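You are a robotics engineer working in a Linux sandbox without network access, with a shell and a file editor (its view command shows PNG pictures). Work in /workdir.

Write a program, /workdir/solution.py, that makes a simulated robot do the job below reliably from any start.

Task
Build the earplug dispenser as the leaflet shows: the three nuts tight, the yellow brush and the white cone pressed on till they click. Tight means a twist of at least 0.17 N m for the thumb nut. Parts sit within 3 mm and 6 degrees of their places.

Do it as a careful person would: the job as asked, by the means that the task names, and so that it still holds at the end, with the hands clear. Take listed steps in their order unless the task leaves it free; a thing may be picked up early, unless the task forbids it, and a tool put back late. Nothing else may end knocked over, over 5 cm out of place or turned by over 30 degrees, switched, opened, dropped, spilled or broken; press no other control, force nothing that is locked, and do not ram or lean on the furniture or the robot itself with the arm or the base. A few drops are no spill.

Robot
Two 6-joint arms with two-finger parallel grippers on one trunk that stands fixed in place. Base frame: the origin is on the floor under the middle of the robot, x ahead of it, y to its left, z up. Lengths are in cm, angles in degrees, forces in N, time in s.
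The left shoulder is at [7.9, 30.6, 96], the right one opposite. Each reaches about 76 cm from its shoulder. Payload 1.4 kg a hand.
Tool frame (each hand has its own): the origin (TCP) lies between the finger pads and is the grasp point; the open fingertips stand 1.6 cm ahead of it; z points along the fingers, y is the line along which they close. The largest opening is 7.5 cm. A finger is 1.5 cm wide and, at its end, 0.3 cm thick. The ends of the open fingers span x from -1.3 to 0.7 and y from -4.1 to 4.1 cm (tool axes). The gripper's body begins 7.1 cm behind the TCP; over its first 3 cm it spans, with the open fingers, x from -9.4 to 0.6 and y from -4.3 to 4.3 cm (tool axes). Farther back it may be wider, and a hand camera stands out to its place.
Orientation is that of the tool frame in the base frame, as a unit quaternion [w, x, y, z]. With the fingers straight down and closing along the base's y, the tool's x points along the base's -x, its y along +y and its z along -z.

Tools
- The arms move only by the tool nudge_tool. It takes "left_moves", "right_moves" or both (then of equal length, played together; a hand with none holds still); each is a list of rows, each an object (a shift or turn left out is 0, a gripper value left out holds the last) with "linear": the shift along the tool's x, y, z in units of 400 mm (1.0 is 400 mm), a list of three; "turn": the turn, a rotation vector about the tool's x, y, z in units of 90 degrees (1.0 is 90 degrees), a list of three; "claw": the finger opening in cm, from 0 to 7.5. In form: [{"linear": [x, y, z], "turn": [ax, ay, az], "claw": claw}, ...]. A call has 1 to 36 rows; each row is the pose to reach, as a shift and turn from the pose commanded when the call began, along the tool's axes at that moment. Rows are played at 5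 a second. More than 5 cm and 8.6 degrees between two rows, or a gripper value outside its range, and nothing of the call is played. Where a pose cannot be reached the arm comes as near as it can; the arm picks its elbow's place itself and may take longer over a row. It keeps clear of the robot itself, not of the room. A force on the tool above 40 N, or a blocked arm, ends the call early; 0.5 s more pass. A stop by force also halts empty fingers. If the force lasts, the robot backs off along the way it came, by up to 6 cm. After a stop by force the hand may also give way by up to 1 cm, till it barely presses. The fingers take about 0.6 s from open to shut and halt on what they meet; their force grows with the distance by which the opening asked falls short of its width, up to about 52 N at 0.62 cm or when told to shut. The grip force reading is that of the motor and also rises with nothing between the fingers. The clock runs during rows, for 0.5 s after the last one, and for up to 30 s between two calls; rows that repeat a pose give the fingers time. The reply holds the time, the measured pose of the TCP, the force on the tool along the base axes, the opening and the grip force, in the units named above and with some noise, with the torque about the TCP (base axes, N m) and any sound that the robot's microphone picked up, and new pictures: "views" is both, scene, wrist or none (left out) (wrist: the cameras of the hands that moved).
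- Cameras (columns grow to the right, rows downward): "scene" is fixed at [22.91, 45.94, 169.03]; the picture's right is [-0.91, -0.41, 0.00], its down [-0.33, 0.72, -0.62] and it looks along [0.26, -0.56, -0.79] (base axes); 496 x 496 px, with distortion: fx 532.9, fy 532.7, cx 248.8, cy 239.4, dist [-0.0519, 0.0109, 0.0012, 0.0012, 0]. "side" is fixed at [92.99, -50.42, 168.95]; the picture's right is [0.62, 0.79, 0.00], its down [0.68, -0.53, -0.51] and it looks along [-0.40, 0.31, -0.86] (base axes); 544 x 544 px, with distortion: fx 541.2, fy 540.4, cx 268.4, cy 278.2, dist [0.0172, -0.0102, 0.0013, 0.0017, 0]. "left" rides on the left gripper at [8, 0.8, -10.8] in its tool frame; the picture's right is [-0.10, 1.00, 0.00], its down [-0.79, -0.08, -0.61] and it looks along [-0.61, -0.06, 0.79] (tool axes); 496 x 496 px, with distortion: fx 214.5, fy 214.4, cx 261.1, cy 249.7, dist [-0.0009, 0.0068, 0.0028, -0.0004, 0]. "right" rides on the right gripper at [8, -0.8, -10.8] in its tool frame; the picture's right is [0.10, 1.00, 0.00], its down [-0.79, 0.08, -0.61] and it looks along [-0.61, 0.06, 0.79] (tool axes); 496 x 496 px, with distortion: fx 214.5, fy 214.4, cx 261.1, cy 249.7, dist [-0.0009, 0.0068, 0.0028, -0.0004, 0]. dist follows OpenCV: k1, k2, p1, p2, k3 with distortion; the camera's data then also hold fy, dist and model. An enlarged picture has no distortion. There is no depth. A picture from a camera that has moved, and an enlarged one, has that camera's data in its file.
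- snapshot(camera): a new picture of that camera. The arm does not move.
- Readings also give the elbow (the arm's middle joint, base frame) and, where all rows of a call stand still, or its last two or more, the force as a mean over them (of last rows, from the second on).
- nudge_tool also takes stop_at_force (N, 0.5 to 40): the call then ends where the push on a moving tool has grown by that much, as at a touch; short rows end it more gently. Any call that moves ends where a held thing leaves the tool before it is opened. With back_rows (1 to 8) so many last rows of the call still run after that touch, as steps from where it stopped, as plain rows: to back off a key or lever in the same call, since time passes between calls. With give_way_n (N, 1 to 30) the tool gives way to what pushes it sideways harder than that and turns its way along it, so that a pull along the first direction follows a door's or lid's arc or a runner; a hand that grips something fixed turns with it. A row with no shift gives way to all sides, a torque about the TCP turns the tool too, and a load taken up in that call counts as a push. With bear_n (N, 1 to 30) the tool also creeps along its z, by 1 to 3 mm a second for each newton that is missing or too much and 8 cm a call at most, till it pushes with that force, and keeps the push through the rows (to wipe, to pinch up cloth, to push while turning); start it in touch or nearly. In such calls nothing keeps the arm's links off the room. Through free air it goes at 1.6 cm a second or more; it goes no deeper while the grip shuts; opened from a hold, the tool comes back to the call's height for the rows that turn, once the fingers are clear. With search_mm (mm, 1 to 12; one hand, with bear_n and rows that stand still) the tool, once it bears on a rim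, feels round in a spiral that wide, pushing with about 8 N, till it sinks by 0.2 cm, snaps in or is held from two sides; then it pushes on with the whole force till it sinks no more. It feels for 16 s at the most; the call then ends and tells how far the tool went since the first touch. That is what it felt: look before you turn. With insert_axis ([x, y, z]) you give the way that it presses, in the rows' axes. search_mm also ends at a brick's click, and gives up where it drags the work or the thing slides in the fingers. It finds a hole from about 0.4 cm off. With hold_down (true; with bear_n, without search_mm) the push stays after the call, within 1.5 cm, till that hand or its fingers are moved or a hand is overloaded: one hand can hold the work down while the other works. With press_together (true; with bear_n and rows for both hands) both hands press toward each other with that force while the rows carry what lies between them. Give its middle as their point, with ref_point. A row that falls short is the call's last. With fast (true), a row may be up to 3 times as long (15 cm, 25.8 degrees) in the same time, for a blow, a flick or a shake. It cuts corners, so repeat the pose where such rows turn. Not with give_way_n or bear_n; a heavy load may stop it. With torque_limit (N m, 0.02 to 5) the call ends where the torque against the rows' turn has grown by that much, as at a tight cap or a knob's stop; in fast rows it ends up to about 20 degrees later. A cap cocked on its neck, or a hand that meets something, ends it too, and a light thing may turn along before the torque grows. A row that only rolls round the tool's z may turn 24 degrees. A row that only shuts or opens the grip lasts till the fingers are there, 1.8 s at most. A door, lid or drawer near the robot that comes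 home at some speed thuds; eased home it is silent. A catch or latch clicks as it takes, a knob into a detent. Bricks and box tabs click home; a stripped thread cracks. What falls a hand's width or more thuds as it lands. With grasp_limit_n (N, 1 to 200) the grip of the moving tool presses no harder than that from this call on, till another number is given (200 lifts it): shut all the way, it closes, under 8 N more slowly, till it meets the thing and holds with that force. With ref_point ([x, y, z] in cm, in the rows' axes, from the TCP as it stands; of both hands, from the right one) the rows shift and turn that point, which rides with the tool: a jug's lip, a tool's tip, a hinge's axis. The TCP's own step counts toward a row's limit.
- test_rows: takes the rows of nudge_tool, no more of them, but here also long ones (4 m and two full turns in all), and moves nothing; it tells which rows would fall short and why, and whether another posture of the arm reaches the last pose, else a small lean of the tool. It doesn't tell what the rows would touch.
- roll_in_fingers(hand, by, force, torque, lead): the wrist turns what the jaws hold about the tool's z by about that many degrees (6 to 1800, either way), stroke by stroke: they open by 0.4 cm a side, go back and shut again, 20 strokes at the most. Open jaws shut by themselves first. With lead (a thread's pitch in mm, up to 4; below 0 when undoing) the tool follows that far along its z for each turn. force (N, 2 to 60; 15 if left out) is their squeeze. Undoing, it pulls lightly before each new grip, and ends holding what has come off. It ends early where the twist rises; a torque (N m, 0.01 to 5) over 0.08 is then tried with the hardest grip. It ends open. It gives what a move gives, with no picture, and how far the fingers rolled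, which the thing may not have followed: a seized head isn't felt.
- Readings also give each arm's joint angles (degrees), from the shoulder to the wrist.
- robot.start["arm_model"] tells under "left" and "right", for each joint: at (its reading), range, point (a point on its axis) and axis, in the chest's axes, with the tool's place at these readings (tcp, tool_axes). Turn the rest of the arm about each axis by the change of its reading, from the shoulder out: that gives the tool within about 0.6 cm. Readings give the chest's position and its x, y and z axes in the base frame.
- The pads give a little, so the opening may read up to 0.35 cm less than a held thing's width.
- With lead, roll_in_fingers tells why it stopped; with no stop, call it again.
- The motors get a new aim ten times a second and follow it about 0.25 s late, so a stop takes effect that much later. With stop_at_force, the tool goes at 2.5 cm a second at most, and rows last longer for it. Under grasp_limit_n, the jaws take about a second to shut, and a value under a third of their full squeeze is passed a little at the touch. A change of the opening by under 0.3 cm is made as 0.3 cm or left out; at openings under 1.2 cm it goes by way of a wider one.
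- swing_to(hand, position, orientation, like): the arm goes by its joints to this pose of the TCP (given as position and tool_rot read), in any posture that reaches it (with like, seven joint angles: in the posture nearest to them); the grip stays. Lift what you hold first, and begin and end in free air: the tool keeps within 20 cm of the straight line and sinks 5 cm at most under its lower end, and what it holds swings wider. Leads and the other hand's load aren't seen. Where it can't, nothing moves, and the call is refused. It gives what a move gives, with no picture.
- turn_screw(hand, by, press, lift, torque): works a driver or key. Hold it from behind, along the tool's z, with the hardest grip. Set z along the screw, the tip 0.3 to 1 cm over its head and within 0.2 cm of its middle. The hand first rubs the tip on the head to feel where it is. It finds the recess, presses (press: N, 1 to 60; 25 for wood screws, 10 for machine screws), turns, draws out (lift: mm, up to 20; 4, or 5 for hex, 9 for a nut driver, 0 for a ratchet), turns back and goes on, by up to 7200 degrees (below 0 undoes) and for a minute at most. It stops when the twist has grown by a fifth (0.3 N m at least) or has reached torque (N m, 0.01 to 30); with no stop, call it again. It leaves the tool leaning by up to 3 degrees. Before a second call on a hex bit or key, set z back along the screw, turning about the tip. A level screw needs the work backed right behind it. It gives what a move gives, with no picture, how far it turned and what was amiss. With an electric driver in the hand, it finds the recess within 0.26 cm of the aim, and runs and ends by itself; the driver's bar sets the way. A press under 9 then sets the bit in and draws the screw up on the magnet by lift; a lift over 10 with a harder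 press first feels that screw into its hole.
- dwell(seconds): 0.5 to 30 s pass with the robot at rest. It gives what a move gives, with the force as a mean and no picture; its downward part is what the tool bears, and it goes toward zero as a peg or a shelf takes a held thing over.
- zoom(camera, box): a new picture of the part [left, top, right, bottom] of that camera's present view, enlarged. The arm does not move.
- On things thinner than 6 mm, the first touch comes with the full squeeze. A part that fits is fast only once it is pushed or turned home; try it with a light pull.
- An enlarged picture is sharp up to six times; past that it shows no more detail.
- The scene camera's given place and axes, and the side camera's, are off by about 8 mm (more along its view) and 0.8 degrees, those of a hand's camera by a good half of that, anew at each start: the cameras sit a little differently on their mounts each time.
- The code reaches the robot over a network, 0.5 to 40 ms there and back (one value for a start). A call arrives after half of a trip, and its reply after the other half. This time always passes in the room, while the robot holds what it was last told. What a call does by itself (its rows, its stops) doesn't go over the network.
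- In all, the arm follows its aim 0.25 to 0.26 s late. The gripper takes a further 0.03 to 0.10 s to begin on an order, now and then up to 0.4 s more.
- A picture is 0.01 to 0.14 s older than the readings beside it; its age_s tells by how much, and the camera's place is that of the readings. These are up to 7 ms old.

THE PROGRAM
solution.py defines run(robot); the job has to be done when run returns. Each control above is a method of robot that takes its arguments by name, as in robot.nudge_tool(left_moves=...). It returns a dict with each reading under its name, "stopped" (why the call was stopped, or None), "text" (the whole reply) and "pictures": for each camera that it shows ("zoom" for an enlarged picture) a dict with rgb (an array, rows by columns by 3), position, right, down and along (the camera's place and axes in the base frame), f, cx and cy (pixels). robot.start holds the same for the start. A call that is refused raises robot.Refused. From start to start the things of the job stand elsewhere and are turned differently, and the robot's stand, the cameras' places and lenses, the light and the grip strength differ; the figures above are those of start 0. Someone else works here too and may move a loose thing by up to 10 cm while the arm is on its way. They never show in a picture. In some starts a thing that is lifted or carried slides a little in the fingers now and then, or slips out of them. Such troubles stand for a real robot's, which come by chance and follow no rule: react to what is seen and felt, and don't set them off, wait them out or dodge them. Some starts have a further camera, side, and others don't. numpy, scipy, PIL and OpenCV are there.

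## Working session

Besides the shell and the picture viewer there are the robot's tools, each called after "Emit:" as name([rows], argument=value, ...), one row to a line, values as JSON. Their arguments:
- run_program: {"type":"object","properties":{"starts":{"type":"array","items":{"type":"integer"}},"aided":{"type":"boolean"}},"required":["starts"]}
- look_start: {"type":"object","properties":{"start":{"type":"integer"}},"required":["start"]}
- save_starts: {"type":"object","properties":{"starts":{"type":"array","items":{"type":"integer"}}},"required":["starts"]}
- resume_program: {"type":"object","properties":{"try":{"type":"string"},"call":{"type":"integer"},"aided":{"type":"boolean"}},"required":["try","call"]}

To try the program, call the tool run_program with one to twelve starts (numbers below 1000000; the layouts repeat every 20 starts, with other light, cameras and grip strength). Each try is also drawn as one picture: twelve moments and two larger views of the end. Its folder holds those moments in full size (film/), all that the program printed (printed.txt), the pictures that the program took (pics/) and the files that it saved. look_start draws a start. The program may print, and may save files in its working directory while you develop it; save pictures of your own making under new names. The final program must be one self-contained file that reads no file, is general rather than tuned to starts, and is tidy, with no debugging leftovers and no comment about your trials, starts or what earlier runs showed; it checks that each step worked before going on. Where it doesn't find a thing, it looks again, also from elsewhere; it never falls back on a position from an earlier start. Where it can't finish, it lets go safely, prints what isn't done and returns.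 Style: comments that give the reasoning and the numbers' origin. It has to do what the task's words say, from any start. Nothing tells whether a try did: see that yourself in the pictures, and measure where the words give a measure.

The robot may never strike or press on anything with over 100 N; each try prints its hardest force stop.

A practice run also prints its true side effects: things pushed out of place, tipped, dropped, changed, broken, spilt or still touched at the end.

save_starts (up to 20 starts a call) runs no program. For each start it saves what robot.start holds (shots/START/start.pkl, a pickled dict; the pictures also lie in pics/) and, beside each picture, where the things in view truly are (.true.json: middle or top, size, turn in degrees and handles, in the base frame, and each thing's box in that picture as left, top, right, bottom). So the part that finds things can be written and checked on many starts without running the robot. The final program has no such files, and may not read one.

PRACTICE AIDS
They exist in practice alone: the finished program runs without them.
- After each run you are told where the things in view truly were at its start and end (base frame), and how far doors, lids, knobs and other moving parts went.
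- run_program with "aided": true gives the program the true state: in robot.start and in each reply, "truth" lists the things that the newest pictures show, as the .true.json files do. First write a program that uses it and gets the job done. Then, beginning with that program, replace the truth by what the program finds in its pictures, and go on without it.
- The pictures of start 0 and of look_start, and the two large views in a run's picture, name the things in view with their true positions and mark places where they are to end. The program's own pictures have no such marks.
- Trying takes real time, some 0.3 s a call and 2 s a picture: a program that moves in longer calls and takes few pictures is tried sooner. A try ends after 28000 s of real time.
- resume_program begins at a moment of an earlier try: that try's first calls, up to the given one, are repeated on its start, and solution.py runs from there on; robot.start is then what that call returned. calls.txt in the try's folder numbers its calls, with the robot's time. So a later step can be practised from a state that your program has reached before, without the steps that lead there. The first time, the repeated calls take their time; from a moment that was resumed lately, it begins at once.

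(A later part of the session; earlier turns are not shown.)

```bash
cd /workdir && cat src/d_arm.py && cat src/h_look.py
```

```text
# ---------------------------------------------------------------- the arms
# Lengths are those of robot.start["arm_model"]. Poses are reckoned from the shoulder: the
# first joint's axis at the height of the second.

SHOULDERS = {"left": np.array([6.0, 30.0, 96.0]), "right": np.array([6.0, -30.0, 96.0])}
# Of the seven joint readings the third stays 0. The others count from these middles, in these senses.
MIDDLES, SENSES = (0, 0, 90, 0, 90, 0), {"left": (-1, 1, 1, 1, 1, -1), "right": (1, 1, 1, 1, -1, 1)}
LINKS = [((0, 0, 0), 2), ((2, 0, 0), 1), ((0, 0, 26.4), 1), ((24.5, 0, 6), 1), ((7.4, 0, 0), 2), ((0, 0, 0), 0)]
FLANGE = pose((16.63, 0, -4.4), [[0, 0, 1], [0, 1, 0], [-1, 0, 0]])
WRIST = inv(FLANGE)[:3, 3]  # where the last two axes meet, in the tool frame
UPPER_ARM, FOREARM = 26.4, np.hypot(24.5, 6)
STRAIGHT = np.degrees(np.arctan2(6, 24.5)) - 90  # the third joint's angle with the elbow straight
STRETCH = 51.3  # shoulder to wrist with the elbow still bent by 13 degrees
LOW, HIGH = np.array([-140, -80, -70, -84, -85, -115]), np.array([140, 110, 80, 84, 85, 115])
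STIFFNESS = np.radians([80, 80, 80, 10, 10, 10])  # N m for each degree that a joint trails its aim
LANDING = np.array([0.1, 0.25, 0.45, 0.3, 0.13, 0.12])  # degrees by which a joint that moves misses its goal


def chain(q):
    """The tool's pose, and a point on each joint's axis and that axis."""
    T, points, axes = np.eye(4), [], []
    for (offset, axis), a in zip(LINKS, q):
        T = T @ pose(offset, rot(np.eye(3)[axis] * a))
        points.append(T[:3, 3])
        axes.append(T[:3, axis])
    return T @ FLANGE, np.array(points), np.array(axes)


def forward(q):
    return chain(q)[0]


def inverse(T):
    """Joint angles for one tool pose or many, and by how many cm each lies out of reach."""
    R = T[..., :3, :3]
    x, y, z = np.moveaxis(T[..., :3, 3] + R @ WRIST, -1, 0)
    q1 = np.arctan2(y, x)
    c, s = np.cos(q1)[..., None], np.sin(q1)[..., None]
    ahead, across = c * R[..., 0, :] + s * R[..., 1, :], c * R[..., 1, :] - s * R[..., 0, :]
    pitch = np.arctan2(-R[..., 2, 2], ahead[..., 2])
    q5, q6 = np.arcsin(across[..., 2].clip(-1, 1)), np.arctan2(across[..., 0], across[..., 1])
    u, v = np.hypot(x, y) - 2 - 7.4 * np.cos(pitch), z + 7.4 * np.sin(pitch)
    span = np.hypot(u, v).clip(5, STRETCH)
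    upper = np.arctan2(v, u) + np.arccos((UPPER_ARM ** 2 + span ** 2 - FOREARM ** 2) / (2 * UPPER_ARM * span))
    fore = np.arctan2(v, u) - np.arccos((FOREARM ** 2 + span ** 2 - UPPER_ARM ** 2) / (2 * FOREARM * span))
    q2 = np.pi / 2 - upper
    q3 = np.arctan2(6, 24.5) - fore - q2
    return np.degrees(np.stack([q1, q2, q3, pitch - q2 - q3, q5, q6], -1)), np.hypot(u, v) - STRETCH


def weight_torques(q):
    """N m at each joint from the arm's own weight, with rough masses (kg) for its links."""
    _, p, axes = chain(q)
    masses = [(1, 1.5, (p[1] + p[2]) / 2), (2, 1.0, (p[2] + p[3]) / 2), (3, 0.85, p[4]), (5, 0.7, p[4] + 8 * axes[5])]
    return sum((np.arange(6) <= link) * (np.cross(at - p, -0.0981 * mass * UP) * axes).sum(1)
               for link, mass, at in masses)


def friction(q):
    """Degrees by which each joint trails its aim as it slides. Measured; it grows with the load."""
    return (0.6, 0.65, 1.1, 1.0, 1.08, 0.84) + np.abs(weight_torques(q)) * (0, 0.125, 0, 0.3, 0.4, 0)


def droop(q):
    """Degrees by which each joint hangs under its aim besides."""
    return weight_torques(q) * (0, 0.028, 0.035, 0.2, 0.5, 0)


def attitude(azimuth, tilt, roll=0.0):
    """The tool's axes with the fingers tilted from straight down toward an azimuth."""
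    return rot(UP * azimuth) @ rot((0, 180 - tilt, 0)) @ rot(UP * roll)


def camera_seat(side):
    """A hand camera's nominal pose in the tool frame."""
    y = 0.8 if side == "left" else -0.8
    along = unit((-0.6093, -0.075 * y, 0.7907))
    right = unit(np.cross(along, UP))
    return pose((8, y, -10.8), np.c_[right, np.cross(along, right), along])


# One finger, as fitted to the hand cameras' pictures: its cross-sections from the tip to the root.
FINGER = [[(0.5, 0, 1.6), (-0.61, 0, 1.6), (0.44, 0.305, 1.6), (0.487, 0, 0.175), (-1.92, 0, 0.175)],
          [(0.477, 0.068, -0.865), (-2.875, 0.068, -0.865), (0.436, 0.687, -0.865)],
          [(0.436, 0.347, -5.29), (-6.935, 0.347, -5.29), (0.436, 2.5, -5.29)]]
PALM = Shape(box((-9.4, 0.8), (-7, 7), (-10, -5.3), 5), box((-9, 0), (-4.5, 4.5), (-24, -10), 5))
PAD = np.array([-0.1, 0, 0.9])  # the middle of the pads' flat ends


def fingers(opening):
    return Shape(*[Hull((np.array(a + b) + (0, opening / 2, 0)) * (1, side, 1), step=0.15)
                   for side in (-1, 1) for a, b in zip(FINGER, FINGER[1:])])


# What the readings don't tell about an arm, learnt from its camera by a Kalman filter: the
# shoulder's pose, each joint's zero, the camera's seat, each joint's sag for a N m, half its
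# play, and a remainder that only holds near the present posture.
STAND, ZERO, SEAT, SAG, PLAY, LOCAL = [slice(k, k + 6) for k in range(0, 36, 6)]
LOCAL_SPREAD = np.array([0.08, 0.06, 0.08, 0.12, 0.12, 0.12])
FIRST_GUESS = np.r_[np.zeros(18), 0, 0.07, 0.07, 0, 0, 0, 0.25, 0, 0, 0, 0.1, 0.1, np.zeros(6)]
FIRST_SPREAD = np.r_[2.5, 2.5, 1, 0.5, 0.5, 2, 1, 1, 1, 2.5, 2.5, 2.5, [0.4] * 3, [0.3] * 3,
                     0, 0.05, 0.05, 0.3, 0.3, 0, 0.12, 0, 0, 0.05, 0.1, 0.1, LOCAL_SPREAD]


class Trouble(Exception):
    """A step did not go as it should."""


class Gone(Trouble):
    """A part is not where it was thought to be."""


class Arm:
    """One arm. Its motors are at q, by the readings; its links are at self.angles."""

    def __init__(self, robot, side, floor):
        self.robot, self.side = robot, side
        self.guess = floor @ pose(SHOULDERS[side])
        self.state, self.spread = FIRST_GUESS.copy(), np.diag(FIRST_SPREAD ** 2)
        self.q = self.aim = self.motor_angles(robot.start)
        self.flank = np.zeros(6)  # -1 to 1: on which side of its play each joint lies
        self.drag, self.bias = np.zeros((2, 6))  # what the last landings add to friction and droop
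        self.camera_seat = camera_seat(side)
        self.lens = robot.start["pictures"][side]
        self.held = None  # the part in the fingers
        self.clicked = False  # whether a clip was heard to go home
        self.grip = self.taken = None  # its pose in the tool frame: now, and when it was taken
        self.read(robot.start)
        self.synchronise()

    def motor_angles(self, reply):
        """The joint readings are rounded to 0.1 degree; the tool's and the elbow's places refine them."""
        q = (np.delete(reply[self.side + "_joint angles"], 2) - MIDDLES) * SENSES[self.side]
        T, points, axes = chain(q)
        rows, misses = [np.eye(6) / 0.035], [np.zeros(6)]
        for name, point, joints, noise in (("_position", T[:3, 3], 6, 0.012), ("_elbow", points[2], 2, 0.02)):
            rows.append(np.radians(np.cross(axes, point - points)).T * (np.arange(6) < joints) / noise)
            misses.append((reply[self.side + name] - SHOULDERS[self.side] - point) / noise)
        return q + np.linalg.lstsq(np.vstack(rows), np.concatenate(misses), rcond=None)[0]

    def read(self, reply, way=()):
        q = self.motor_angles(reply)
        for step in np.diff([self.q, *way, q], axis=0):
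            self.flank = np.clip(self.flank + step / np.maximum(self.state[PLAY], 0.08), -1, 1)
        self.bias = self.bias * np.exp(-norm(q - self.q) / 60)
        keep = np.ones(36)
        keep[LOCAL] = np.exp(-norm(q - self.q) / 40 - 0.15 * np.minimum(np.abs(q - self.q), 1))
        self.state, self.spread = self.state * keep, self.spread * np.outer(keep, keep)
        self.spread[LOCAL, LOCAL] += np.diag(LOCAL_SPREAD ** 2 * (1 - keep[LOCAL] ** 2))
        self.q, self.reply, self.opening = q, reply, reply[self.side + "_gripper_width"]
        if self.held:
            self.held.T = self.hand @ self.grip

    def synchronise(self):
        """Make the commanded pose a known one again, with the elbow bent the usual way: swing_to sets both."""
        for _ in range(6):
            self.aim = inverse(forward(self.q))[0]
            T, like = forward(self.aim), np.insert(self.aim * SENSES[self.side] + MIDDLES, 2, 0)
            x, y, z, w = Rotation.from_matrix(T[:3, :3]).as_quat()
            try:
                return self.read(self.robot.swing_to(hand=self.side, position=(T[:3, 3] + SHOULDERS[self.side]).tolist(),
                                                     orientation=[w, x, y, z], like=like.tolist()))
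            except self.robot.Refused:  # too near the trunk or too far out: 2.5 cm toward the middle of its reach
                step = 2.5 / 40 * unit(apply(inv(T), (38, 0, 10)))
                self.read(self.robot.nudge_tool(**{self.side + "_moves": [{"linear": step.tolist()}]}))
        raise Trouble(f"the {self.side} arm is stuck")

    def error(self, q):
        """Link angles less motor angles, in the middle of the play."""
        return self.state[ZERO] + self.state[LOCAL] + self.state[SAG] * weight_torques(q)

    @property
    def shoulder(self):
        return moved(self.guess, *self.state[STAND].reshape(2, 3))

    @property
    def seat(self):
        return moved(self.camera_seat, *self.state[SEAT].reshape(2, 3))

    @property
    def angles(self):
        return self.q + self.error(self.q) - self.state[PLAY] * self.flank

    @property
    def hand(self):
        return self.shoulder @ forward(self.angles)

    def solve(self, hand):
        return inverse(inv(self.shoulder) @ hand)

    def rates(self, angles, point=None):
        """The hand's shift (at a point; the TCP if none) and turn for a degree of each joint."""
        T, points, axes = chain(angles)
        shoulder = self.shoulder
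        point = apply(shoulder, T[:3, 3]) if point is None else point
        axes = axes @ shoulder[:3, :3].T
        return np.r_[np.radians(np.cross(axes, point - apply(shoulder, points))).T, axes.T]

    def camera_rates(self):
        """How the camera's pose depends on the filter's state."""
        hand = self.hand
        eye = apply(hand, self.seat[:3, 3])
        joints, stand = self.rates(self.angles, eye), np.eye(6)
        stand[:3, 3:] = np.radians(np.cross(np.eye(3), eye - self.shoulder[:3, 3])).T
        return np.hstack([stand, joints, np.kron(np.eye(2), hand[:3, :3]), joints * weight_torques(self.q),
                          -joints * self.flank, joints])

    def learn(self, rates, free):
        """Take over what a fit found about a pose whose prior came from this filter."""
        gain = self.spread @ rates.T @ free.stiffness
        self.state = self.state + gain @ difference(free.T, free.start)
        self.spread = self.spread - gain @ (inv(free.stiffness) - free.spread) @ gain.T

    def camera(self):
        hand = self.hand
        return Camera(hand @ self.seat, [Body("fingers", fingers(self.opening), hand), Body("palm", PALM, hand)])

    def picture(self, camera, left, top, size):
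        box = [float(left), float(top), float(left + size), float(top + size)]
        return View(self.robot.zoom(camera=self.side, box=box)["pictures"]["zoom"], camera)

    def close_up(self, camera, points):
        """The most enlarged picture that shows all these points."""
        local, full = apply(inv(camera.T), points), len(self.lens["rgb"])
        pixels = (self.lens["cx"], self.lens["cy"]) + self.lens["f"] * local[:, :2] / local[:, 2:].clip(1)
        low, high = pixels.min(0).clip(0, full), pixels.max(0).clip(0, full)
        size = np.clip((high - low).max() + 24, full / 6, full)
        return self.picture(camera, *((low + high - size) / 2).clip(0, full - size), size)

    def send(self, aims, claws=None, way=(), **options):
        """Play joint aims as rows, one each, with more between them where a row would be too long."""
        rows, last = [], self.aim
        for aim, claw in zip(aims, np.broadcast_to(claws, len(aims))):
            step = difference(forward(aim), forward(last))
            count = int(max(norm(step[:3]) / 4.8, norm(step[3:]) / 8.3)) + 1
            rows += [(last + (aim - last) * (k + 1) / count, claw) for k in range(count)]
            last = aim
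        while rows:
            back, moves, turn = inv(forward(self.aim)), [], 0
            while rows and len(moves) < 36 and norm(turn) < 160:
                self.aim, claw = rows.pop(0)
                T = back @ forward(self.aim)
                turn = rotvec(T[:3, :3])
                moves.append({"linear": (T[:3, 3] / 40).tolist(), "turn": (turn / 90).tolist()})
                if claw is not None:
                    moves[-1]["claw"] = float(min(claw, 7.5))
            try:
                reply = self.robot.nudge_tool(**{self.side + "_moves": moves}, **options)
            except self.robot.Refused as refusal:
                self.synchronise()
                raise Trouble(f"a move was refused: {refusal}") from refusal
            self.clicked |= "snap" in reply["text"] or "click" in reply["text"]
            if reply["stopped"] or "out of reach" in reply["text"] or self.motor_angles(reply)[2] < STRAIGHT + 5:
                note("STOP", extra(reply))
                self.read(reply)
                self.synchronise()
                break
        else:
            self.read(reply, way)
        if self.held and not self.clasps(self.held.kind):
            raise Gone(f"the {self.held.name} slipped out of the fingers")
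        return reply

    def clasps(self, kind):
        """Whether the opening suits a part of this kind; the pads give by up to 0.35 cm."""
        return max(kind.width - 0.7, kind.width / 3) < self.opening < kind.width + 0.4

    def effort(self, angles, force, torque=(0, 0, 0)):
        """By how many degrees the aims must lead for the pads to exert this force (N) and torque (N m)."""
        rates = self.rates(angles, apply(self.shoulder @ forward(angles), PAD))
        return (np.degrees(force @ rates[:3]) / 100 + torque @ rates[3:]) / STIFFNESS

    def rest(self, q):
        """The aim at which motors at q bear just the weight of the arm and of what it holds."""
        return q - droop(q) - self.bias + self.effort(q, UP * (self.held.kind.weight if self.held else 0))

    def lead(self, path):
        """For links that are to pass these angles: the motors' angles, and aims that lead them by their friction."""
        way, aims, last, flank, motor, idle = [], [], self.angles, self.flank, self.q, np.inf
        for angles in path:
            sense = np.sign(angles - last) * (np.abs(angles - last) > 0.01)
            flank, idle = np.where(sense, sense, flank), np.where(sense, 0, idle + 1)
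            motor = np.where(sense, angles - self.error(angles - self.state[ZERO]) + self.state[PLAY] * flank, motor)
            way.append(motor)
            aims.append(self.rest(motor) + (friction(motor) + self.drag) * flank * (idle < 3))  # it is two rows late
            last = np.where(sense, angles, last)
        return way, aims

    def follow(self, path, claw=None, clear=False):
        """Take the links through these angles, one set a row, and leave the motors at rest.

        If the hand is known to end in clear air, what the joints miss their goals by is learnt from."""
        way, aims = self.lead(path)
        rest = self.rest(way[-1])
        reply = self.send(aims + [aims[-1]] * 2 + [rest], claw, way[:-4])
        if reply["stopped"] or np.abs(self.q - way[-1]).max() > 12:
            raise Trouble(reply["stopped"] or f"the {self.side} arm fell short")
        if clear:
            miss, sense = (self.q - way[-1]).clip(-1, 1), np.sign((aims[-1] - rest).round(1))
            self.drag = (self.drag - 0.15 * sense * miss).clip(-0.4, 0.6)
            self.bias = self.bias + np.where(sense, 0.2, 0.4 * (np.abs(miss) > 0.15)) * miss
        return reply

    def line(self, hand, speed=1.5, claw=None):
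        """Move the hand straight to this pose."""
        step = difference(hand, self.hand)
        shares = np.linspace(0, 1, int(norm(step[:3])) + 2)
        path = self.solve(np.array([moved(self.hand, s * step[:3], s * step[3:]) for s in shares]))[0]
        return self.follow(paced(path.clip(LOW, HIGH), speed), claw)

    def settle(self, goal, point, weights, tries=10):
        """Trim the hand toward a goal till the weighted miss, at a point of the tool frame, is under 1.

        A joint that is left alone stays put, so each trim moves only those that help more than they scatter."""
        for left in range(tries, -1, -1):
            at = apply(self.hand, point)
            miss = weights @ np.r_[apply(goal, point) - at, difference(goal, self.hand)[3:]]
            if norm(miss) < 1 + 0.08 * (tries - left) or not left:
                note("settle", tries - left, norm(miss))
                return norm(miss)
            rates, trims = weights @ self.rates(self.angles, at), []
            for joints in list(product((0, 1), repeat=6))[1:]:
                J = rates * joints
                step = np.linalg.solve(J.T @ J + 0.02 * np.eye(6), J.T @ miss)
                trims.append((norm(miss - J @ step) ** 2 + 0.4 * norm(J * LANDING) ** 2, step))
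            self.follow([self.angles + min(trims, key=lambda trim: trim[0])[1]], clear=True)

    def claw(self, opening, rows=3, **options):
        return self.send([self.aim] * rows, opening, **options)


def paced(path, speed=3.5, gentle=0.3):
    """Sets of joint angles along a path, a row apart: up to speed cm a row, gently at both ends."""
    path = np.array(path)
    steps = [difference(forward(b), forward(a)) for a, b in zip(path, path[1:])]
    marks = np.cumsum([0] + [max(norm(s[:3]), norm(s[3:]) / 2, 1e-6) for s in steps])
    half, step = [0.0], gentle
    while half[-1] < marks[-1] / 2:
        half.append(half[-1] + step)
        step = min(step * 1.8, speed)
    half = np.array(half) * marks[-1] / 2 / half[-1]
    stops = np.r_[half[1:], marks[-1] - half[-2::-1]]
    return np.stack([np.interp(stops, marks, column) for column in path.T], 1)


# ---------------------------------------------------------------- the bench: what is where

PARKED = {"left": np.array([30.0, -15, 15, 75, 0, 0]), "right": np.array([-30.0, -15, 15, 75, 0, 0])}


def parked(arm):
    return norm(arm.angles - PARKED[arm.side]) < 12


class Bench:
    """The two arms and all that is known to stand on the table."""

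    def __init__(self, robot):
        self.robot = robot
        self.fixed = [Body(name, shape, np.eye(4)) for name, shape in (("board", BOARD), ("holders", HOLDERS), ("pegs", PEGS))]
        self.base = Body("base", BASE, np.eye(4))
        self.loose, self.built = [Part(kind, pose(place)) for kind, place in LAID.items()], [self.base]
        for _ in range(3):
            pictures = [robot.zoom(camera=name, box=[0, 0, *whole["rgb"].shape[1::-1]])["pictures"]["zoom"]
                        for name, whole in robot.start["pictures"].items()]
            match, world = find_board([View(picture, Camera(camera_pose(picture))) for picture in pictures], self.bodies)
            if match > 0.3:  # one clear view of the board gives twice that
                break
            back = [{"linear": [0, 0, -0.12]}]  # from higher up the hands' cameras see more
            robot.nudge_tool(left_moves=back, right_moves=back)
        else:
            raise Trouble("the board is not to be seen")
        self.sure = True  # whether the last look found its landmarks
        self.arms = [Arm(robot, side, inv(world)) for side in ("right", "left")]

    @property
    def bodies(self):
        return self.fixed + self.built + self.loose

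    def relief(self, without=None):
        return Relief(self.bodies, without)

    def place_base(self, T):
        """Take the base, and with it all that is built, to stand at T."""
        Free(self.built, np.eye(6)).move(difference(T, self.base.T))

    def travel(self, arm, goal, opening=None):
        """Take an arm to a hand's pose or to joint angles, with the other arm out of its way."""
        for other in self.arms:
            if other is not arm and np.shape(goal) == (4, 4) and not parked(other):
                self.travel(other, PARKED[other.side])
        if np.shape(goal) == (4, 4):
            goal = arm.solve(goal)[0].clip(LOW, HIGH)
        path = self.relief(arm.held).route(arm, goal, arm.opening if opening is None else opening)
        rows = paced(path, 3.0 if arm.held else 4.0)
        # The fingers keep their opening till they have risen clear of what they stood beside.
        claws = [opening if k >= min(6, len(rows) // 2) else None for k in range(len(rows) + 3)]
        return arm.follow(rows, claws, clear=True)

    def viewpoint(self, arm, target, distance, slant, skew, lead):
        """The hand's pose from which its camera sees a target, lead degrees off the picture's middle, clear of the fingers.

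        The view slants from the vertical as asked: more where the arm would be stretched, less where it would be cramped."""
        x, y, _ = target - arm.shoulder[:3, 3]
        azimuth, tilts, seat = np.degrees(np.arctan2(y, x)) + skew, np.arange(slant % 3 - 15, 78, 3), arm.seat
        sights = np.array([attitude(azimuth, tilt) for tilt in tilts])
        R = sights @ rot((0, angle(seat[:3, 2], UP) - lead, 0))
        hands = poses(target - distance * sights[:, :, 2] - R @ seat[:3, 3], R)
        q, beyond = arm.solve(hands)
        lack = (beyond + 2.5).clip(0) + (3 - trunk_clearance(arm, hands)).clip(0) + 0.2 * norm(q - q.clip(LOW, HIGH), axis=1)
        return hands[(100 * lack + np.abs(tilts - slant)).argmin()]

    def seat_camera(self, arm):
        """Learn how the camera sits on its hand from its view of the fingers, against the bright table."""
        foot = arm.shoulder[:3, 3] * (1, 1, 0)
        out = (-13, -22 if arm.side == "right" else 22, 0) - foot
        self.travel(arm, self.viewpoint(arm, foot + min(norm(out), 41) * unit(out), 28, 25, 0, 0), 7)
        views = []
        for opening in (7, 4, 0.8):
            arm.claw(opening)
            blockers = [Body("fingers", fingers(arm.opening), np.eye(4)), Body("palm", PALM, np.eye(4))]
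            views.append(arm.picture(Camera(arm.seat, blockers), 120, 170, 280))
        free = Free([view.camera for view in views], arm.spread[SEAT, SEAT])
        locate([(view, view.camera.blockers[0]) for view in views], free, [], 0.6)
        arm.learn(np.eye(36)[SEAT], free)

    def look(self, arm, spots=(), tiles=(), marks=None, drift=0.0):
        """Take a whole picture and enlarged ones, and learn from the landmarks in them where the camera is.

        The base lies loose on the board. With drift (cm) it may have slid, and takes its share of what the fit finds."""
        camera, rates = arm.camera(), arm.camera_rates()
        marks = self.built if drift else marks or self.fixed + self.built
        others = list(dict.fromkeys(self.bodies + marks))
        slides = drift * np.eye(6)[:, [0, 1, 5]] * (1, 1, 7)
        sways = -slides
        sways[:3, 2] = np.radians(np.cross(sways[3:, 2], camera.T[:3, 3] - self.base.T[:3, 3]))
        free = Free([camera, *camera.blockers] + [arm.held] * bool(arm.held),
                    rates @ arm.spread @ rates.T + sways @ sways.T + doubt(0.01, 0.02))
        views = [arm.picture(camera, 0, 0, 496)]
        locate(list(product(views, marks)), free, others, 0.55, tries=2)
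        views += [arm.close_up(camera, points) for points in spots] + [arm.picture(camera, *tile) for tile in tiles]
        share = fit(list(product(views, marks)), free, others, (6, 4, 2, 2))
        note("look", arm.side, 0.0, share, free.surprise, difference(free.T, free.start), views=views, bodies=others)
        self.sure = share > 0.25 + 0.002 * free.surprise ** 2
        if self.sure:
            arm.learn(rates, free)
            slid = slides @ sways.T @ free.stiffness @ difference(free.T, free.start)
            self.place_base(moved(self.base.T, slid[:3], slid[3:]))
        free.move(difference(arm.hand @ arm.seat, free.T))
        if drift and not self.sure:
            raise Trouble("the base is not where it was seen")
        return views


# ---------------------------------------------------------------- looking for parts

SURVEY = {"right": [((-11, -34, 0), -10), ((-11, -12, 0), 15), ((-10, 10, 0), -15)],
          "left": [((-10, 12, 0), 15), ((-11, 32, 0), 15), ((-10, 38, 0), -25)]}
TILES = [(left, top, 176) for top in (0, 140) for left in (0, 160, 320)]
SCATTERED = [LID, NUT, SHORT, BRUSH, CONE, LONG, TUBE]  # the easiest to tell come first


class Searching(Bench):
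    """Keeping the list of loose parts complete."""

    def lookout(self, arm, points, options, but=None):
        """The cost and the hand's pose of the best view of some points. Earlier options of viewpoint are preferred."""
        hands = np.array([self.viewpoint(arm, points.mean(0), *option) for option in product(*options)])
        relief = self.relief()
        free = np.maximum(relief.depth(hands, finger_points(0, 7.5)), relief.body_depth(arm, hands)) < -2
        hidden = [np.any([body.hides(points + 0.2 * UP, eye) for body in self.bodies if body is not but], 0).mean()
                  for eye in (hands @ arm.seat)[:, :3, 3]]
        cost = strain(arm, hands).clip(0, 50) + np.linspace(0, 1.8, len(hands)) + 5 * np.array(hidden) + 100 * ~free
        return cost.min(), hands[cost.argmin()]

    def scan(self, arm, hand, target, spots=(), tiles=()):
        self.travel(arm, hand, 7)
        views = self.look(arm, spots, tiles, self.fixed + self.built + [part for part in self.loose if part.kind.keyed])
        return Scan(stitched(views[1:]), 0.9 * norm(views[0].camera.T[:3, 3] - target), wood_tint(views[0]), self.bodies)

    def around(self, point, radius):
        """Scans of a round patch from two sides."""
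        ring, scans = point + radius * np.array([heading(a) for a in range(0, 360, 45)]), []
        for skews in ((-25, -8), (25, 8)):
            options = ((23 + radius, 30 + radius), (30, 41, 52), skews, [10 + radius])
            ways = [(*self.lookout(arm, np.array([point + UP]), options), arm) for arm in self.arms]
            _, hand, arm = min(ways, key=lambda way: way[0] + norm(way[2].hand[:3, 3] - point) / 30)
            scans.append(self.scan(arm, hand, point, [np.r_[ring, [point + min(radius, 5) * UP]]]))
        return scans

    def missing(self, kind):
        return len(kind.places) - sum(part.kind is kind for part in self.loose + self.built[1:])

    def accept(self, offers, least):
        for score, part in distinct(offers):
            if score > least and self.missing(part.kind) and not any(overlap(part, other) for other in self.loose):
                note("found", part.name, score, part.middle, angle(part.T[:3, 2], UP))
                self.loose.append(part)

    def gather(self, offers):
        """Take missing parts from among these scores and parts. Doubtful ones get a closer look first."""
        checked = []
        for score, part in offers:
            if 0.7 * LIKELY < score < CERTAIN and self.missing(part.kind):
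                rivals = sorted([s for s, other in checked if other.kind is part.kind and other not in self.loose])
                if len(rivals) < self.missing(part.kind) or score > 0.75 * rivals[-self.missing(part.kind)]:
                    scans = self.around(part.middle, part.kind.size + 2)
                    note("doubtful", part.name, score, part.middle)
                    score, part = (find_parts([part.kind], scans, self.bodies, part.middle, 2.5) + [(0, part)])[0]
                    note("closer", part.name, score, part.middle, angle(part.T[:3, 2], UP), views=[scans[-1].view], bodies=[part])
            checked.append((score, part))
            self.accept(checked, CERTAIN)
        self.accept(checked, LIKELY)

    def survey(self, kinds, region, askew=0):
        """Look over the whole table for parts of these kinds, with the views turned by some degrees."""
        scans = [self.scan(arm, self.viewpoint(arm, np.array(target), 40, 32, skew + askew, 25), target, tiles=TILES)
                 for arm in self.arms for target, skew in SURVEY[arm.side]]
        offers = find_parts(kinds, scans, self.bodies, region=region)
        scans.clear()
        self.gather(offers)

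    def seek(self, part):
        """Look for a part round the place where it was last seen: on the table, then on what is built."""
        self.loose.remove(part)
        near, wanted = np.r_[part.middle[:2], 0], self.missing(part.kind)
        scans = self.around(near, 14)
        self.gather(find_parts([part.kind], scans, self.bodies, near, 14))
        for plate in self.built[:0:-1]:
            if plate.kind in DECKS and self.missing(part.kind) == wanted:
                self.accept(find_parts([part.kind], scans, self.bodies, plate.middle, 7, DECKS[plate.kind]), LIKELY)

    def seek_base(self):
        """Find the base anew, wherever on the board it has been pushed."""
        options = ((34, 40), (30, 41), (0, -20, 20), [15])
        _, hand, arm = min(((*self.lookout(arm, self.base.T[None, :3, 3], options), arm) for arm in self.arms),
                           key=lambda way: way[0])
        self.travel(arm, hand, 7)
        views = self.look(arm, marks=self.fixed)
        results = [(0.4, self.base.T)]
        for x, y, yaw in product(range(-9, 10, 3), range(-9, 10, 3), (-20, 0, 20)):
            self.place_base(moved(results[0][1], (x, y, 0), UP * yaw))
            free = Free(self.built, doubt((1.2, 1.2, 0.001), (0.001, 0.001, 8)))
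            results.append((locate(list(product(views, self.built)), free, self.built, tries=1), self.base.T))
        self.place_base(max(results, key=lambda result: result[0])[1])
        note("base", difference(self.base.T, np.eye(4)), views=views, bodies=self.bodies)
```

```bash
cd /workdir && cat src/i_job.py src/j_build.py
```

```text
# ---------------------------------------------------------------- taking and placing

NEAR_VIEWS = ((19, 23, 28, 34), (35, 45, 55), (0, -25, 25), [12])


def turned(spread, R):
    """A pose's covariance, given along the axes R, along the world's."""
    both = np.kron(np.eye(2), R)
    return both @ spread @ both.T


def extent(part, margin=0.0):
    points = apply(part.T, part.kind.corners)
    return points + margin * unit(points - part.middle)


class Handling(Searching):
    """Moving one part at a time."""

    def refit(self, part, views, shift=0.4, turn=6):
        """Find a part anew near where it is thought to lie. Gives the share of its edges that showed."""
        pairs = list(product(views, [part]))
        spread = doubt((shift, shift, shift / 3), min(turn, 2.5 * turn / part.kind.size))
        share = locate(pairs, Free([part], unspun(spread, part), pose(part.middle)), self.bodies)
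        # On level ground it can only lie in a few ways, which settles its height and tilt.
        corners, axis = extent(part), part.T[:3, 2]
        floor = ground(corners) + sum(z for x, y, z in PEDESTALS if norm(part.middle[:2] - (x, y)) < 0.6)
        rests = [*part.kind.rests, 180 * part.kind.flips]
        rest = min(rests, key=lambda tilt: abs(tilt - angle(axis, UP)))
        level = np.ptp(floor) == 0 and abs(corners[:, 2].min() - floor[0]) < 0.4
        if level and abs(rest - angle(axis, UP)) < 8 and rest % 90 == 0:
            R = swing(axis, rot(rest * unit(np.cross(UP, axis))) @ UP) @ part.T[:3, :3]
            part.T = pose(part.middle - R @ part.kind.middle, R)
            x, y, z = unit(part.middle - views[0].camera.T[:3, 3])  # along this line it looks the same
            part.T = moved(part.T, (floor[0] - extent(part)[:, 2].min()) * np.r_[np.array([x, y]) / min(z, -0.5), 1])
            spread = doubt((0.1, 0.1, 0.05), (0.2, 0.2, 2))
            share = max(share, locate(pairs, Free([part], unspun(spread, part), pose(part.middle)), self.bodies, tries=2))
        note("refit", part.name, share, part.T[:3, 3], angle(part.T[:3, 2], UP), views=views, bodies=self.bodies)
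        return share

    def look_at_held(self, arm, spots, drift=0.0):
        """Measure how the held part sits in the fingers."""
        part = arm.held
        views = self.look(arm, spots, drift=drift)
        pairs, results, pad = list(product(views, [part])), [(0.25, arm.hand @ arm.grip)], apply(arm.hand, PAD)
        # The jaws centre it and set it square; along them it may have slid or swung, now and then a long way.
        for grip, slid, price in ((arm.taken, 0.12, 0), (arm.grip, 0.5, 0.05)):
            part.T = arm.hand @ grip
            spread = turned(doubt((slid, 0.05, slid), (1.5, 25 * slid, 1.5)), arm.hand[:3, :3])
            share = locate(pairs, Free([part], unspun(spread, part), pose(pad)), self.bodies, tries=2)
            results.append((share - price, part.T))
        part.T = max(results, key=lambda result: result[0])[1]
        # Only its size in the picture tells how far off a part is. Blur makes a small one look up to 2 mm too far.
        # Knurls and an edge-on view leave it in doubt: such a part is taken to have slid up or down rather than away.
        sight, slide = unit(pad - views[0].camera.T[:3, 3]), apply(part.T @ inv(arm.taken), PAD) - pad
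        leaning = sight * (1, 1, 0.3)
        farther = leaning @ slide / (leaning @ sight)
        if part.kind in (NUT, RING, CARD):
            part.T = moved(part.T, -sight * 0.75 * farther)
        elif part.kind.size < 2.5:
            part.T = moved(part.T, -sight * np.clip(0.7 * farther, -0.1, 0.2))
        arm.grip = inv(arm.hand) @ part.T
        note("held", part.name, results[1][0], results[2][0], farther, apply(arm.grip, part.kind.middle) - apply(arm.taken, part.kind.middle), difference(arm.grip, arm.taken)[3:], views=views, bodies=self.bodies)
        return views

    def suits(self, arm, goal):
        """Whether the held part, as it has swung in the fingers, can still be brought to a goal."""
        hands = (goal @ inv(arm.grip))[None]
        return (norm(difference(arm.grip, arm.taken)[3:]) < 10
                or strain(arm, hands)[0] < 10 and self.relief(arm.held).body_depth(arm, hands, 1)[0] < 0)

    def gap(self, arm, hand, part):
        """How much wider than a part the jaws have room to open there."""
        relief = self.relief(part)
        gaps = [gap for gap, margin, _ in ROOMS if relief.fits(arm, hand[None], part.kind.width, gap, margin)[0]]
        return max(gaps, default=ROOMS[-1][0])

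    def inspect(self, arm, part, opening=None):
        """Look at a part from above and near by, and find it anew. Gives the share of its edges that showed."""
        self.travel(arm, self.lookout(arm, extent(part), NEAR_VIEWS, part)[1], opening)
        return self.refit(part, self.look(arm, [extent(part, 1.2)])[1:], 0.5, 8)

    def take(self, leg):
        """Pick up the leg's part. Gives the leg as it is after a close look."""
        arm, part, kind = leg.arm, leg.part, leg.part.kind
        hand, wide = np.eye(4), min(kind.width + 3, 7.4)
        for near in range(3):
            if near:
                hand = leg.start @ leg.grasp
                above = max(extent(part)[:, 2].max() - apply(hand, PAD)[2], 0) + 1.3
                self.travel(arm, raised(hand, above + 2.5), wide)
                if self.relief(part).depth(arm.hand[None], SIGHT_LINE, 0)[0] > 0:
                    break  # something hides it from here, so the first look has to do
                share = self.refit(part, self.look(arm, [extent(part, 0.9)])[1:], 0.25, 3)
            else:
                share = self.inspect(arm, part, wide)
            if share < 0.35:
                raise Gone(f"the {kind.name} is not where it was seen")
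            leg = Leg(arm, part, picks(arm, part, self.relief(part)), leg.ahead)
            if np.isinf(leg.cost):
                raise Trouble(f"the {kind.name} can't be reached")
            change = difference(leg.start @ leg.grasp, hand)
            if norm(change[:3]) < 1.5 and norm(change[3:]) < 12:
                break
        hand = leg.start @ leg.grasp
        opening = kind.width + self.gap(arm, hand, part)
        slack = np.diag(1 / np.array([0.13, 0.13, 0.13, 2.5, 2.5, 3]))
        arm.line(raised(hand, above), claw=opening)
        arm.settle(raised(hand, above), PAD, slack / (1 + opening - kind.width))
        arm.line(hand, 0.6)
        if arm.settle(hand, PAD, slack, 8) > 4:
            raise Trouble(f"the fingers don't get round the {kind.name}")
        if kind.width > 1:  # a light touch first lets hand and part find each other's middle
            arm.claw(kind.width - 0.15, 2)
        arm.claw(0, 4, grasp_limit_n=kind.squeeze)
        note("took", kind.name, arm.side, arm.opening, arm.reply[arm.side + "_grip_force"], difference(arm.hand, hand))
        if not arm.clasps(kind):
            arm.claw(max(opening, min(arm.opening + 0.5, 7.5)))
            raise Gone(f"the fingers missed the {kind.name}")
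        # The jaws have drawn the part to their middle and set it square.
        axis = leg.start[:3, 2] * np.sign(leg.start[:3, 2] @ part.T[:3, 2])
        slope, R = angle(part.T[:3, 2], axis), swing(part.T[:3, 2], axis) @ part.T[:3, :3]
        part.T = pose(apply(leg.start, kind.middle) - R @ kind.middle, R)
        leg.start, leg.goal = part.T, leg.goal @ inv(leg.start) @ part.T
        miss = difference(inv(arm.hand) @ hand, np.eye(4)) * (1, 0, 1, 0, 1, 0)
        arm.held, arm.clicked = part, False
        arm.grip = arm.taken = pose(miss[:3], rot(miss[3:])) @ inv(hand) @ part.T
        arm.line(raised(arm.hand, 2.5), 0.8)
        if slope > 10 and arm.opening > kind.width - 0.1:  # on a part that is square the pads give by more
            raise Trouble(f"the {kind.name} sits askew in the fingers")
        return leg

    def align(self, arm, goal, point, height):
        """Bring the held part to where the shoulder alone, lowering it by this height, takes it to a goal."""
        hand = goal @ inv(arm.grip)
        sink = arm.rates(arm.solve(hand)[0], point)[:3, 1]
        hand = moved(hand, sink * height / sink[2])
        weights = np.diag(1 / np.array([0.05, 0.05, 0.25, 1.5, 1.5, 0.5 if arm.held.kind.spins >= 180 else 3]))
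        weights[:2, 2] = -sink[:2] / sink[2] * weights[0, 0]
        if norm(difference(hand, arm.hand)[:3]) > 0.5:
            arm.line(hand, 0.6)
        return arm.settle(hand, apply(arm.grip @ inv(goal), point), weights)

    def engage(self, arm, mouth, tip, depth):
        """Lower the held part till its tip (a point of its own frame) is that deep in the mouth of its guide.

        Where it meets the rim, the wrist bears down lightly and sways sideways while the sinking shoulder
        slides it forward, so it combs the rim for the hole."""
        shoulder, sway = np.eye(6)[[1, 4]]
        for push in range(7):
            miss = apply(arm.held.T, tip) - mouth
            note("sink", miss, arm.reply[arm.side + "_ft_force"])
            if miss[2] < -depth or norm(miss[:2]) > 0.5:
                break
            rates = arm.rates(arm.angles, mouth)[:3]
            if miss[2] > 0.08 and push < 3:
                arm.follow([arm.angles - shoulder * (miss[2] + 0.35) / rates[2, 1]])
                continue
            centre = arm.rest(arm.q) + arm.effort(arm.q, -1.5 * UP) * (0, 0.5, 0, 1, 1, 1)
            centre += shoulder * friction(arm.q) - sway * (rates[:2, 4] @ miss[:2]) / (rates[:, 4] @ rates[:, 4])
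            swings = np.repeat([1, -1, 0.85, -0.7, 0.5], 2) * (1.5 + 0.2 * push)
            arm.send([centre + sway * a - shoulder * 0.025 * k / rates[2, 1] for k, a in enumerate([*swings, 0])])
        return (apply(arm.held.T, tip) - mouth)[2] < -depth

    def insert(self, leg, place):
        """Start the held part on its guide. Gives its pose at the leg's end."""
        arm, part, kind = leg.arm, leg.part, leg.part.kind
        end = inv(self.base.T) @ leg.goal
        start = raised(end, place[2] + kind.entry - apply(end, kind.corners)[:, 2].min())
        tip = apply(inv(start), place + UP * kind.entry)
        guide = next((body for body in self.built[1:] if body.kind is kind.guide), None)
        spots = [np.r_[apply(raised(start, 1), kind.corners), [place + UP * (kind.entry - 1)]]]
        if kind.spins == 360:
            spots = [rod + np.r_[np.eye(3), -np.eye(3)] * 2 for rod in np.array(on_rods(ROD_TOP + 0.5))]

        def frame():
            """The base's frame after a new look, shifted by the play of the part that guides."""
            views = self.look_at_held(arm, [apply(self.base.T, points) for points in spots], 0.04)
            if not self.suits(arm, self.base.T @ end):
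                raise Trouble(f"the {kind.name} has swung in the fingers")
            if not guide:
                return self.base.T
            middle = apply(self.base.T, guide.kind.places[0] + guide.kind.middle)
            guide.T = moved(guide.T, middle - guide.middle)
            fit(list(product(views, [guide])), Free([guide], doubt((0.05, 0.05, 0.02), 0.2)), self.bodies)
            return moved(self.base.T, guide.middle - middle)

        self.travel(arm, raised(self.base.T @ start, 1.5) @ inv(arm.grip))
        T = frame() @ start
        self.align(arm, T, apply(T, tip), 0.5)
        forth = unit((T[:3, 3] - apply(arm.hand, (0, 0, -20))) * (1, 1, 0))
        # The aim is least sure along the line of sight. The card gets more tries, as it can't be set down elsewhere.
        for short in (0, -0.1, 0.1) * 5 if kind is CARD else (0, 0.15, -0.12, 0.3, -0.25, 0.45):
            T = moved(frame() @ start, -short * forth)
            mouth = apply(T, tip)
            self.align(arm, T, mouth, 0.5)
            depth = min(0.7 * kind.entry, 0.45)
            if self.engage(arm, mouth, tip, depth):
                T = frame()
                miss = apply(part.T, tip) - apply(T @ start, tip)
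                note("engaged", miss)
                if norm(miss[:2]) < 0.7 and miss[2] < 0.1 - depth:
                    return moved(T @ end, miss * (0.7, 0.7, 0))
            arm.line(raised(arm.hand, mouth[2] + 0.6 - apply(part.T, tip)[2]), 0.6)
        raise Trouble(f"the {kind.name} would not go in")

    def lower(self, arm, goal):
        """Slide the held part down to a goal."""
        for push in range(3):
            height = (arm.held.middle - apply(goal, arm.held.kind.middle))[2]
            note("down", height, difference(arm.held.T, goal), arm.reply[arm.side + "_ft_force"])
            if height < 0.15:
                return
            arm.line(raised(goal, -0.1 - 0.15 * push) @ inv(arm.grip), 0.8)

    def set_down(self, arm, goal):
        """Put the held part down and let go of it."""
        part, hand, floor = arm.held, goal @ inv(arm.taken), apply(goal, arm.held.kind.corners)[:, 2].min()
        self.travel(arm, raised(hand, 1.5 + max(floor - apply(hand @ arm.grip, part.kind.corners)[:, 2].min(), 0)))
        self.look_at_held(arm, [extent(part, 0.7)])
        if not self.suits(arm, goal):
            goal = raised(part.T, floor - extent(part)[:, 2].min())
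        hand = goal @ inv(arm.grip)
        arm.line(raised(hand, 0.5), 0.6)
        arm.settle(raised(hand, 0.5), PAD, np.diag(1 / np.array([0.4, 0.4, 0.2, 1, 1, 5])), 3)
        self.lower(arm, raised(goal, -0.1))
        self.let_go(arm)
        part.T = goal

    def let_go(self, arm):
        part = arm.held
        arm.held = None
        arm.send([arm.rest(arm.q)] * 4, [None] + [part.kind.width + self.gap(arm, arm.hand, part)] * 3)
        arm.line(raised(arm.hand, max(extent(part)[:, 2].max() - apply(arm.hand, PAD)[2], 0) + 3), 0.8)


# ---------------------------------------------------------------- fastening

TIGHT = 0.33  # N m: about twice what the task asks, since the reading is good to some hundredths only
SEATED = np.diag(1 / np.array([0.3, 0.3, 0.25, 3, 3, 8]))  # how well the open fingers must stand round a nut


class Fastening(Handling):
    """Screwing nuts down and pressing clips home."""

    def nut_height(self, arm, nut, sweep):
        """Look at a nut on its rod. Gives its height above its seat."""
        seat = inv(self.base.T) @ nut.T
        self.travel(arm, raised(self.base.T @ sweep[len(sweep) // 2], seat[2, 3] - NUT_SEAT + 2), 4.4)
        views = self.look(arm, [extent(nut, 1)], drift=0.2)
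        seen = Part(NUT, nut.T)
        share = locate([(views[1], seen)], Free([seen], doubt((0.04, 0.04, 0.2), 0.5)),
                       [body for body in self.bodies if body is not nut], tries=2)
        note("nut", share, seen.T[2, 3], difference(self.base.T, np.eye(4)), views=views, bodies=[seen])
        if share < 0.3:
            raise Trouble("a nut is not on its rod")
        nut.T[2, 3] = seen.T[2, 3]
        return max(nut.T[2, 3] - NUT_SEAT, 0)

    def turns(self, arm, nut, degrees):
        """Joint angles that centre the jaws on a nut and carry them round it, clockwise, by each of these angles."""
        hand, axis = arm.hand, pose(nut.middle)
        hand = moved(hand, hand[:3, 1] * (hand[:3, 1] @ (nut.middle - hand[:3, 3])))
        return arm.solve(np.array([axis @ pose(R=rot(-UP * a)) @ inv(axis) @ hand for a in degrees]))[0]

    def tighten(self, arm, nut, span, idle):
        """One stroke in small steps with the hardest grip. Tells whether the nut is tight.

        A seated nut takes about 0.015 N m more for each degree. idle is what the torque reads as a free nut turns."""
        arm.claw(0, 1, grasp_limit_n=200)
        done, twists = 0, [0, 0.1]
        path = self.turns(arm, nut, range(span + 1))
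        while done < span and abs(arm.opening - NUT.width) < 0.4:
            step = min(15 if twists[-1] < 0.06 else 8 if twists[-1] < 0.17 else 4, span - done)
            way, aims = arm.lead(path[done + step:done:-4][::-1])
            twists.append(arm.send(aims, None, way)[arm.side + "_wrist_torque"][2] - idle)
            done += step
            if twists[-1] > TIGHT and twists[-2] > TIGHT - 0.1:
                break
        note("tighten", done, np.array(twists[2:]), arm.opening)
        arm.send([arm.rest(arm.q)])
        return twists[-1] > TIGHT - 0.03 and twists[-2] > TIGHT - 0.1

    def screw_down(self, nut):
        """Run a nut down its thread with light strokes, which slip where it seats, and tighten it."""
        seat = moved(nut.T, UP * (NUT_SEAT - nut.T[2, 3]))
        relief = self.relief(nut)
        arm, (_, sweep) = max(((arm, widest_sweep(arm, seat, relief)) for arm in self.arms), key=lambda way: way[1][0])
        sweep, span = inv(self.base.T) @ sweep, 5 * (len(sweep) - 1)
        readings, snug, unseen = [0.08], False, np.inf
        for _ in range(int(2 * 360 * THREAD / PITCH / span)):
            back = sweep[::-1]
            if unseen > 6:
                height, unseen, back = self.nut_height(arm, nut, sweep), 0, sweep[len(sweep) // 2::-1]
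            # On the way back the fingertips stay beside the nut's head, but over the collar's wall.
            first = raised(self.base.T @ sweep[0], height)
            path = arm.solve(np.r_[raised(self.base.T @ back, max(height, 0.6)), [first]])[0]
            way, aims = arm.lead(paced(np.r_[[arm.angles], path], 4.1))
            arm.send([arm.aim] + aims + [aims[-1]] * 2 + [arm.rest(way[-1])],
                     [max(arm.opening, 3.1)] * 3 + [4] * (len(aims) - 3) + [3.3] * 4, way[:-4], grasp_limit_n=200)
            unseen += 1
            if arm.settle(first, PAD, SEATED, 3) > 2.2:
                unseen = np.inf
            elif snug or height < 0.01:
                if self.tighten(arm, nut, span, np.median(readings)):
                    arm.claw(3.1, 1)
                    if self.nut_height(arm, nut, sweep) > 0.35:
                        raise Trouble("a nut jams above its seat")
                    nut.T[2, 3] = NUT_SEAT
                    return
                snug = False
            else:
                count = span // 8 + 1
                way, aims = arm.lead(self.turns(arm, nut, span * np.r_[np.arange(0.5, count), count] / count))
                reply = arm.send([arm.aim] + aims, NUT.width - 0.2, way)
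                readings.append(reply[arm.side + "_wrist_torque"][2])
                note("stroke", height, arm.opening, reply[arm.side + "_grip_force"], readings[-1])
                snug = height < 0.35 and readings[-1] > np.median(readings) + 0.055
                if reply[arm.side + "_grip_force"] > 4:
                    height = max(height - PITCH * span / 360, 0)
                    nut.T[2, 3] = NUT_SEAT + height
                else:
                    unseen = np.inf
            if unseen > 6:
                arm.claw(3.1, 1)
        raise Trouble("a nut does not get tight")

    def press_home(self, arm):
        """Press the held part straight down, each time harder, till it clicks. Push fits take 24 N at most.

        The pushes are short: the soft wrist trails them so far that a lasting one counts as a blocked arm."""
        for force in (14, 20, 26, 26, 31, 36):
            if not arm.clicked:
                light, hard = [arm.rest(arm.q) + arm.effort(arm.q, -f * UP) for f in (3, force)]
                arm.send(np.linspace(light, hard, 4)[[0, 1, 2, 3, 3, 2, 1, 0]])
                note("press", force, arm.held.T[:3, 3], arm.reply[arm.side + "_ft_force"], extra(arm.reply))
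        if not arm.clicked:
            raise Trouble(f"the {arm.held.name} does not click")

    def confirm(self, arm, part, place):
        """Check by a look that a part which was let go sits at its place, and count it as built."""
        kind = part.kind
        spin = rotvec(self.base.T[:3, :3].T @ part.T[:3, :3])[2]
        R = self.base.T[:3, :3] @ rot(UP * (kind.spins * round(spin / kind.spins) if kind.keyed else spin))
        home = inv(self.base.T) @ pose(apply(self.base.T, place), R)
        for again in (False, True):
            part.T = self.base.T @ home
            if again:
                self.travel(arm, self.lookout(arm, extent(part), ((19, 24), (55, 45, 65), (-25, 25, 0), [12]), part)[1], 7)
            views = self.look(arm, [extent(part, 0.7)], drift=0.1)
            free = Free([part], unspun(doubt((0.1, 0.1, 0.2 + kind.fall / 2), 2.5 / kind.size), part), pose(part.middle))
            share = locate(list(product(views, [part])), free, self.bodies, tries=3)
            miss = difference(free.T, free.start)
            sight = unit(part.middle - views[0].camera.T[:3, 3])
            if sight[2] < -0.6 and miss[2] < 0:  # it can't be under its place; from above it may only look so
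                miss[:3] -= sight * miss[2] / sight[2]
            note("confirm", kind.name, share, miss, views=views, bodies=self.bodies)
            if (share > 0.3 and norm(miss[:2]) < 0.35 and miss[2] < (0.4 if kind is NUT else 0.2)
                    and np.abs(miss[3:]).max() < max(5, 12 / kind.size)):
                part.T = self.base.T @ home
                self.loose.remove(part)
                self.built.append(part)
                return
        raise (Trouble if share > 0.4 else Gone)(f"the {kind.name} does not sit at its place")


# ---------------------------------------------------------------- the whole job

class Job(Fastening):
    """The leaflet's steps in their order. A step that goes wrong is begun anew."""

    leg = None

    def carry(self, leg, place):
        """Do one leg. Tells whether its part is now at its place."""
        self.leg = leg = self.take(leg)
        arm, part = leg.arm, leg.part
        if not leg.last:
            self.set_down(arm, leg.goal)
            return False
        goal = self.insert(leg, place)
        if part.kind in (BRUSH, CONE):
            self.press_home(arm)
        else:
            self.lower(arm, goal)
        self.let_go(arm)
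        self.confirm(arm, part, place)
        return True

    def withdraw(self):
        """Open fingers that clasp something, and raise the hands that are at work."""
        for arm in self.arms:
            arm.held = None
            if arm.reply[arm.side + "_grip_force"] > 4:
                arm.claw(arm.opening + 0.8)
            if not parked(arm):
                arm.line(raised(arm.hand, 4))

    def recover(self, trouble):
        """Free the hand, setting down what it holds, and find anew what is gone."""
        leg = self.leg
        if leg and leg.arm.held and not isinstance(trouble, Gone):
            self.set_down(leg.arm, easy_place(leg.arm, leg.start, self.relief(leg.part)))
        else:
            self.withdraw()
        if not self.sure:
            self.seek_base()
        if isinstance(trouble, Gone) and leg.part in self.loose:
            self.seek(leg.part)

    def persist(self, tries, step, *arguments):
        """Do a step, recovering and beginning it anew where it goes wrong."""
        trouble = None
        for _ in range(tries):
            try:
                if trouble:
                    self.recover(trouble)
                return step(*arguments)
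            except Trouble as new:
                note("TROUBLE", new)
                print(f"Setback: {new}.")
                trouble = new
        raise trouble

    def bring(self, kind, place, spoilt, surveys):
        """Bring a part of this kind to a place in the dispenser. Gives that part, or None if it is nowhere to be found."""
        for _ in range(5):
            while surveys and not any(part.kind is kind for part in self.loose):
                self.survey([kind], IN_REACH, surveys.pop(0))
            parts = [part for part in self.loose if part.kind is kind]
            if not parts:
                return None
            self.leg = plan(self, parts, place, spoilt)
            note("LEG", kind.name, self.leg.arm.side, self.leg.cost, self.leg.last, self.leg.arm.reply["clock"])
            if np.isinf(self.leg.cost):
                raise Gone(f"the {kind.name} can't be reached")
            try:
                if self.carry(self.leg, place):
                    return self.leg.part
            except Trouble:
                spoilt.append(self.leg.grasp)
                raise
        raise Trouble(f"no grasp suits the {kind.name}")

    def prepare(self):
        """Get to know the hands' cameras, and find the parts that lie about."""
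        for arm in self.arms[::-1]:
            self.persist(3, self.seat_camera, arm)
        self.persist(3, self.survey, SCATTERED, NEAR_BOARD)

    def build(self, steps):
        """Do the steps, taking each off the list when it is done."""
        while steps:
            kind, place = steps[0]
            save(self)
            part = self.persist(8, self.bring, kind, np.array(place), [], [-14, 14, 0])
            if not part:
                raise Trouble(f"the {kind.name} is nowhere to be found")
            if kind is NUT:
                save(self)
                self.persist(3, self.screw_down, part)
            steps.pop(0)

    def leave(self):
        """Put down what is still held, and take both hands away."""
        self.recover(None)
        for arm in self.arms:
            if not parked(arm):
                self.travel(arm, PARKED[arm.side])


def run(robot):
    steps = [(kind, place) for kind in KINDS for place in kind.places]
    try:
        job = Job(robot)
        try:
            job.prepare()
            job.build(steps)
        finally:
            job.persist(3, job.leave)
    except (Trouble, robot.Refused) as trouble:
        print(f"Stopped: {trouble}.")
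    print("Not done: " + ", ".join(kind.name for kind, _ in steps) + "." if steps else "The dispenser is built.")
```

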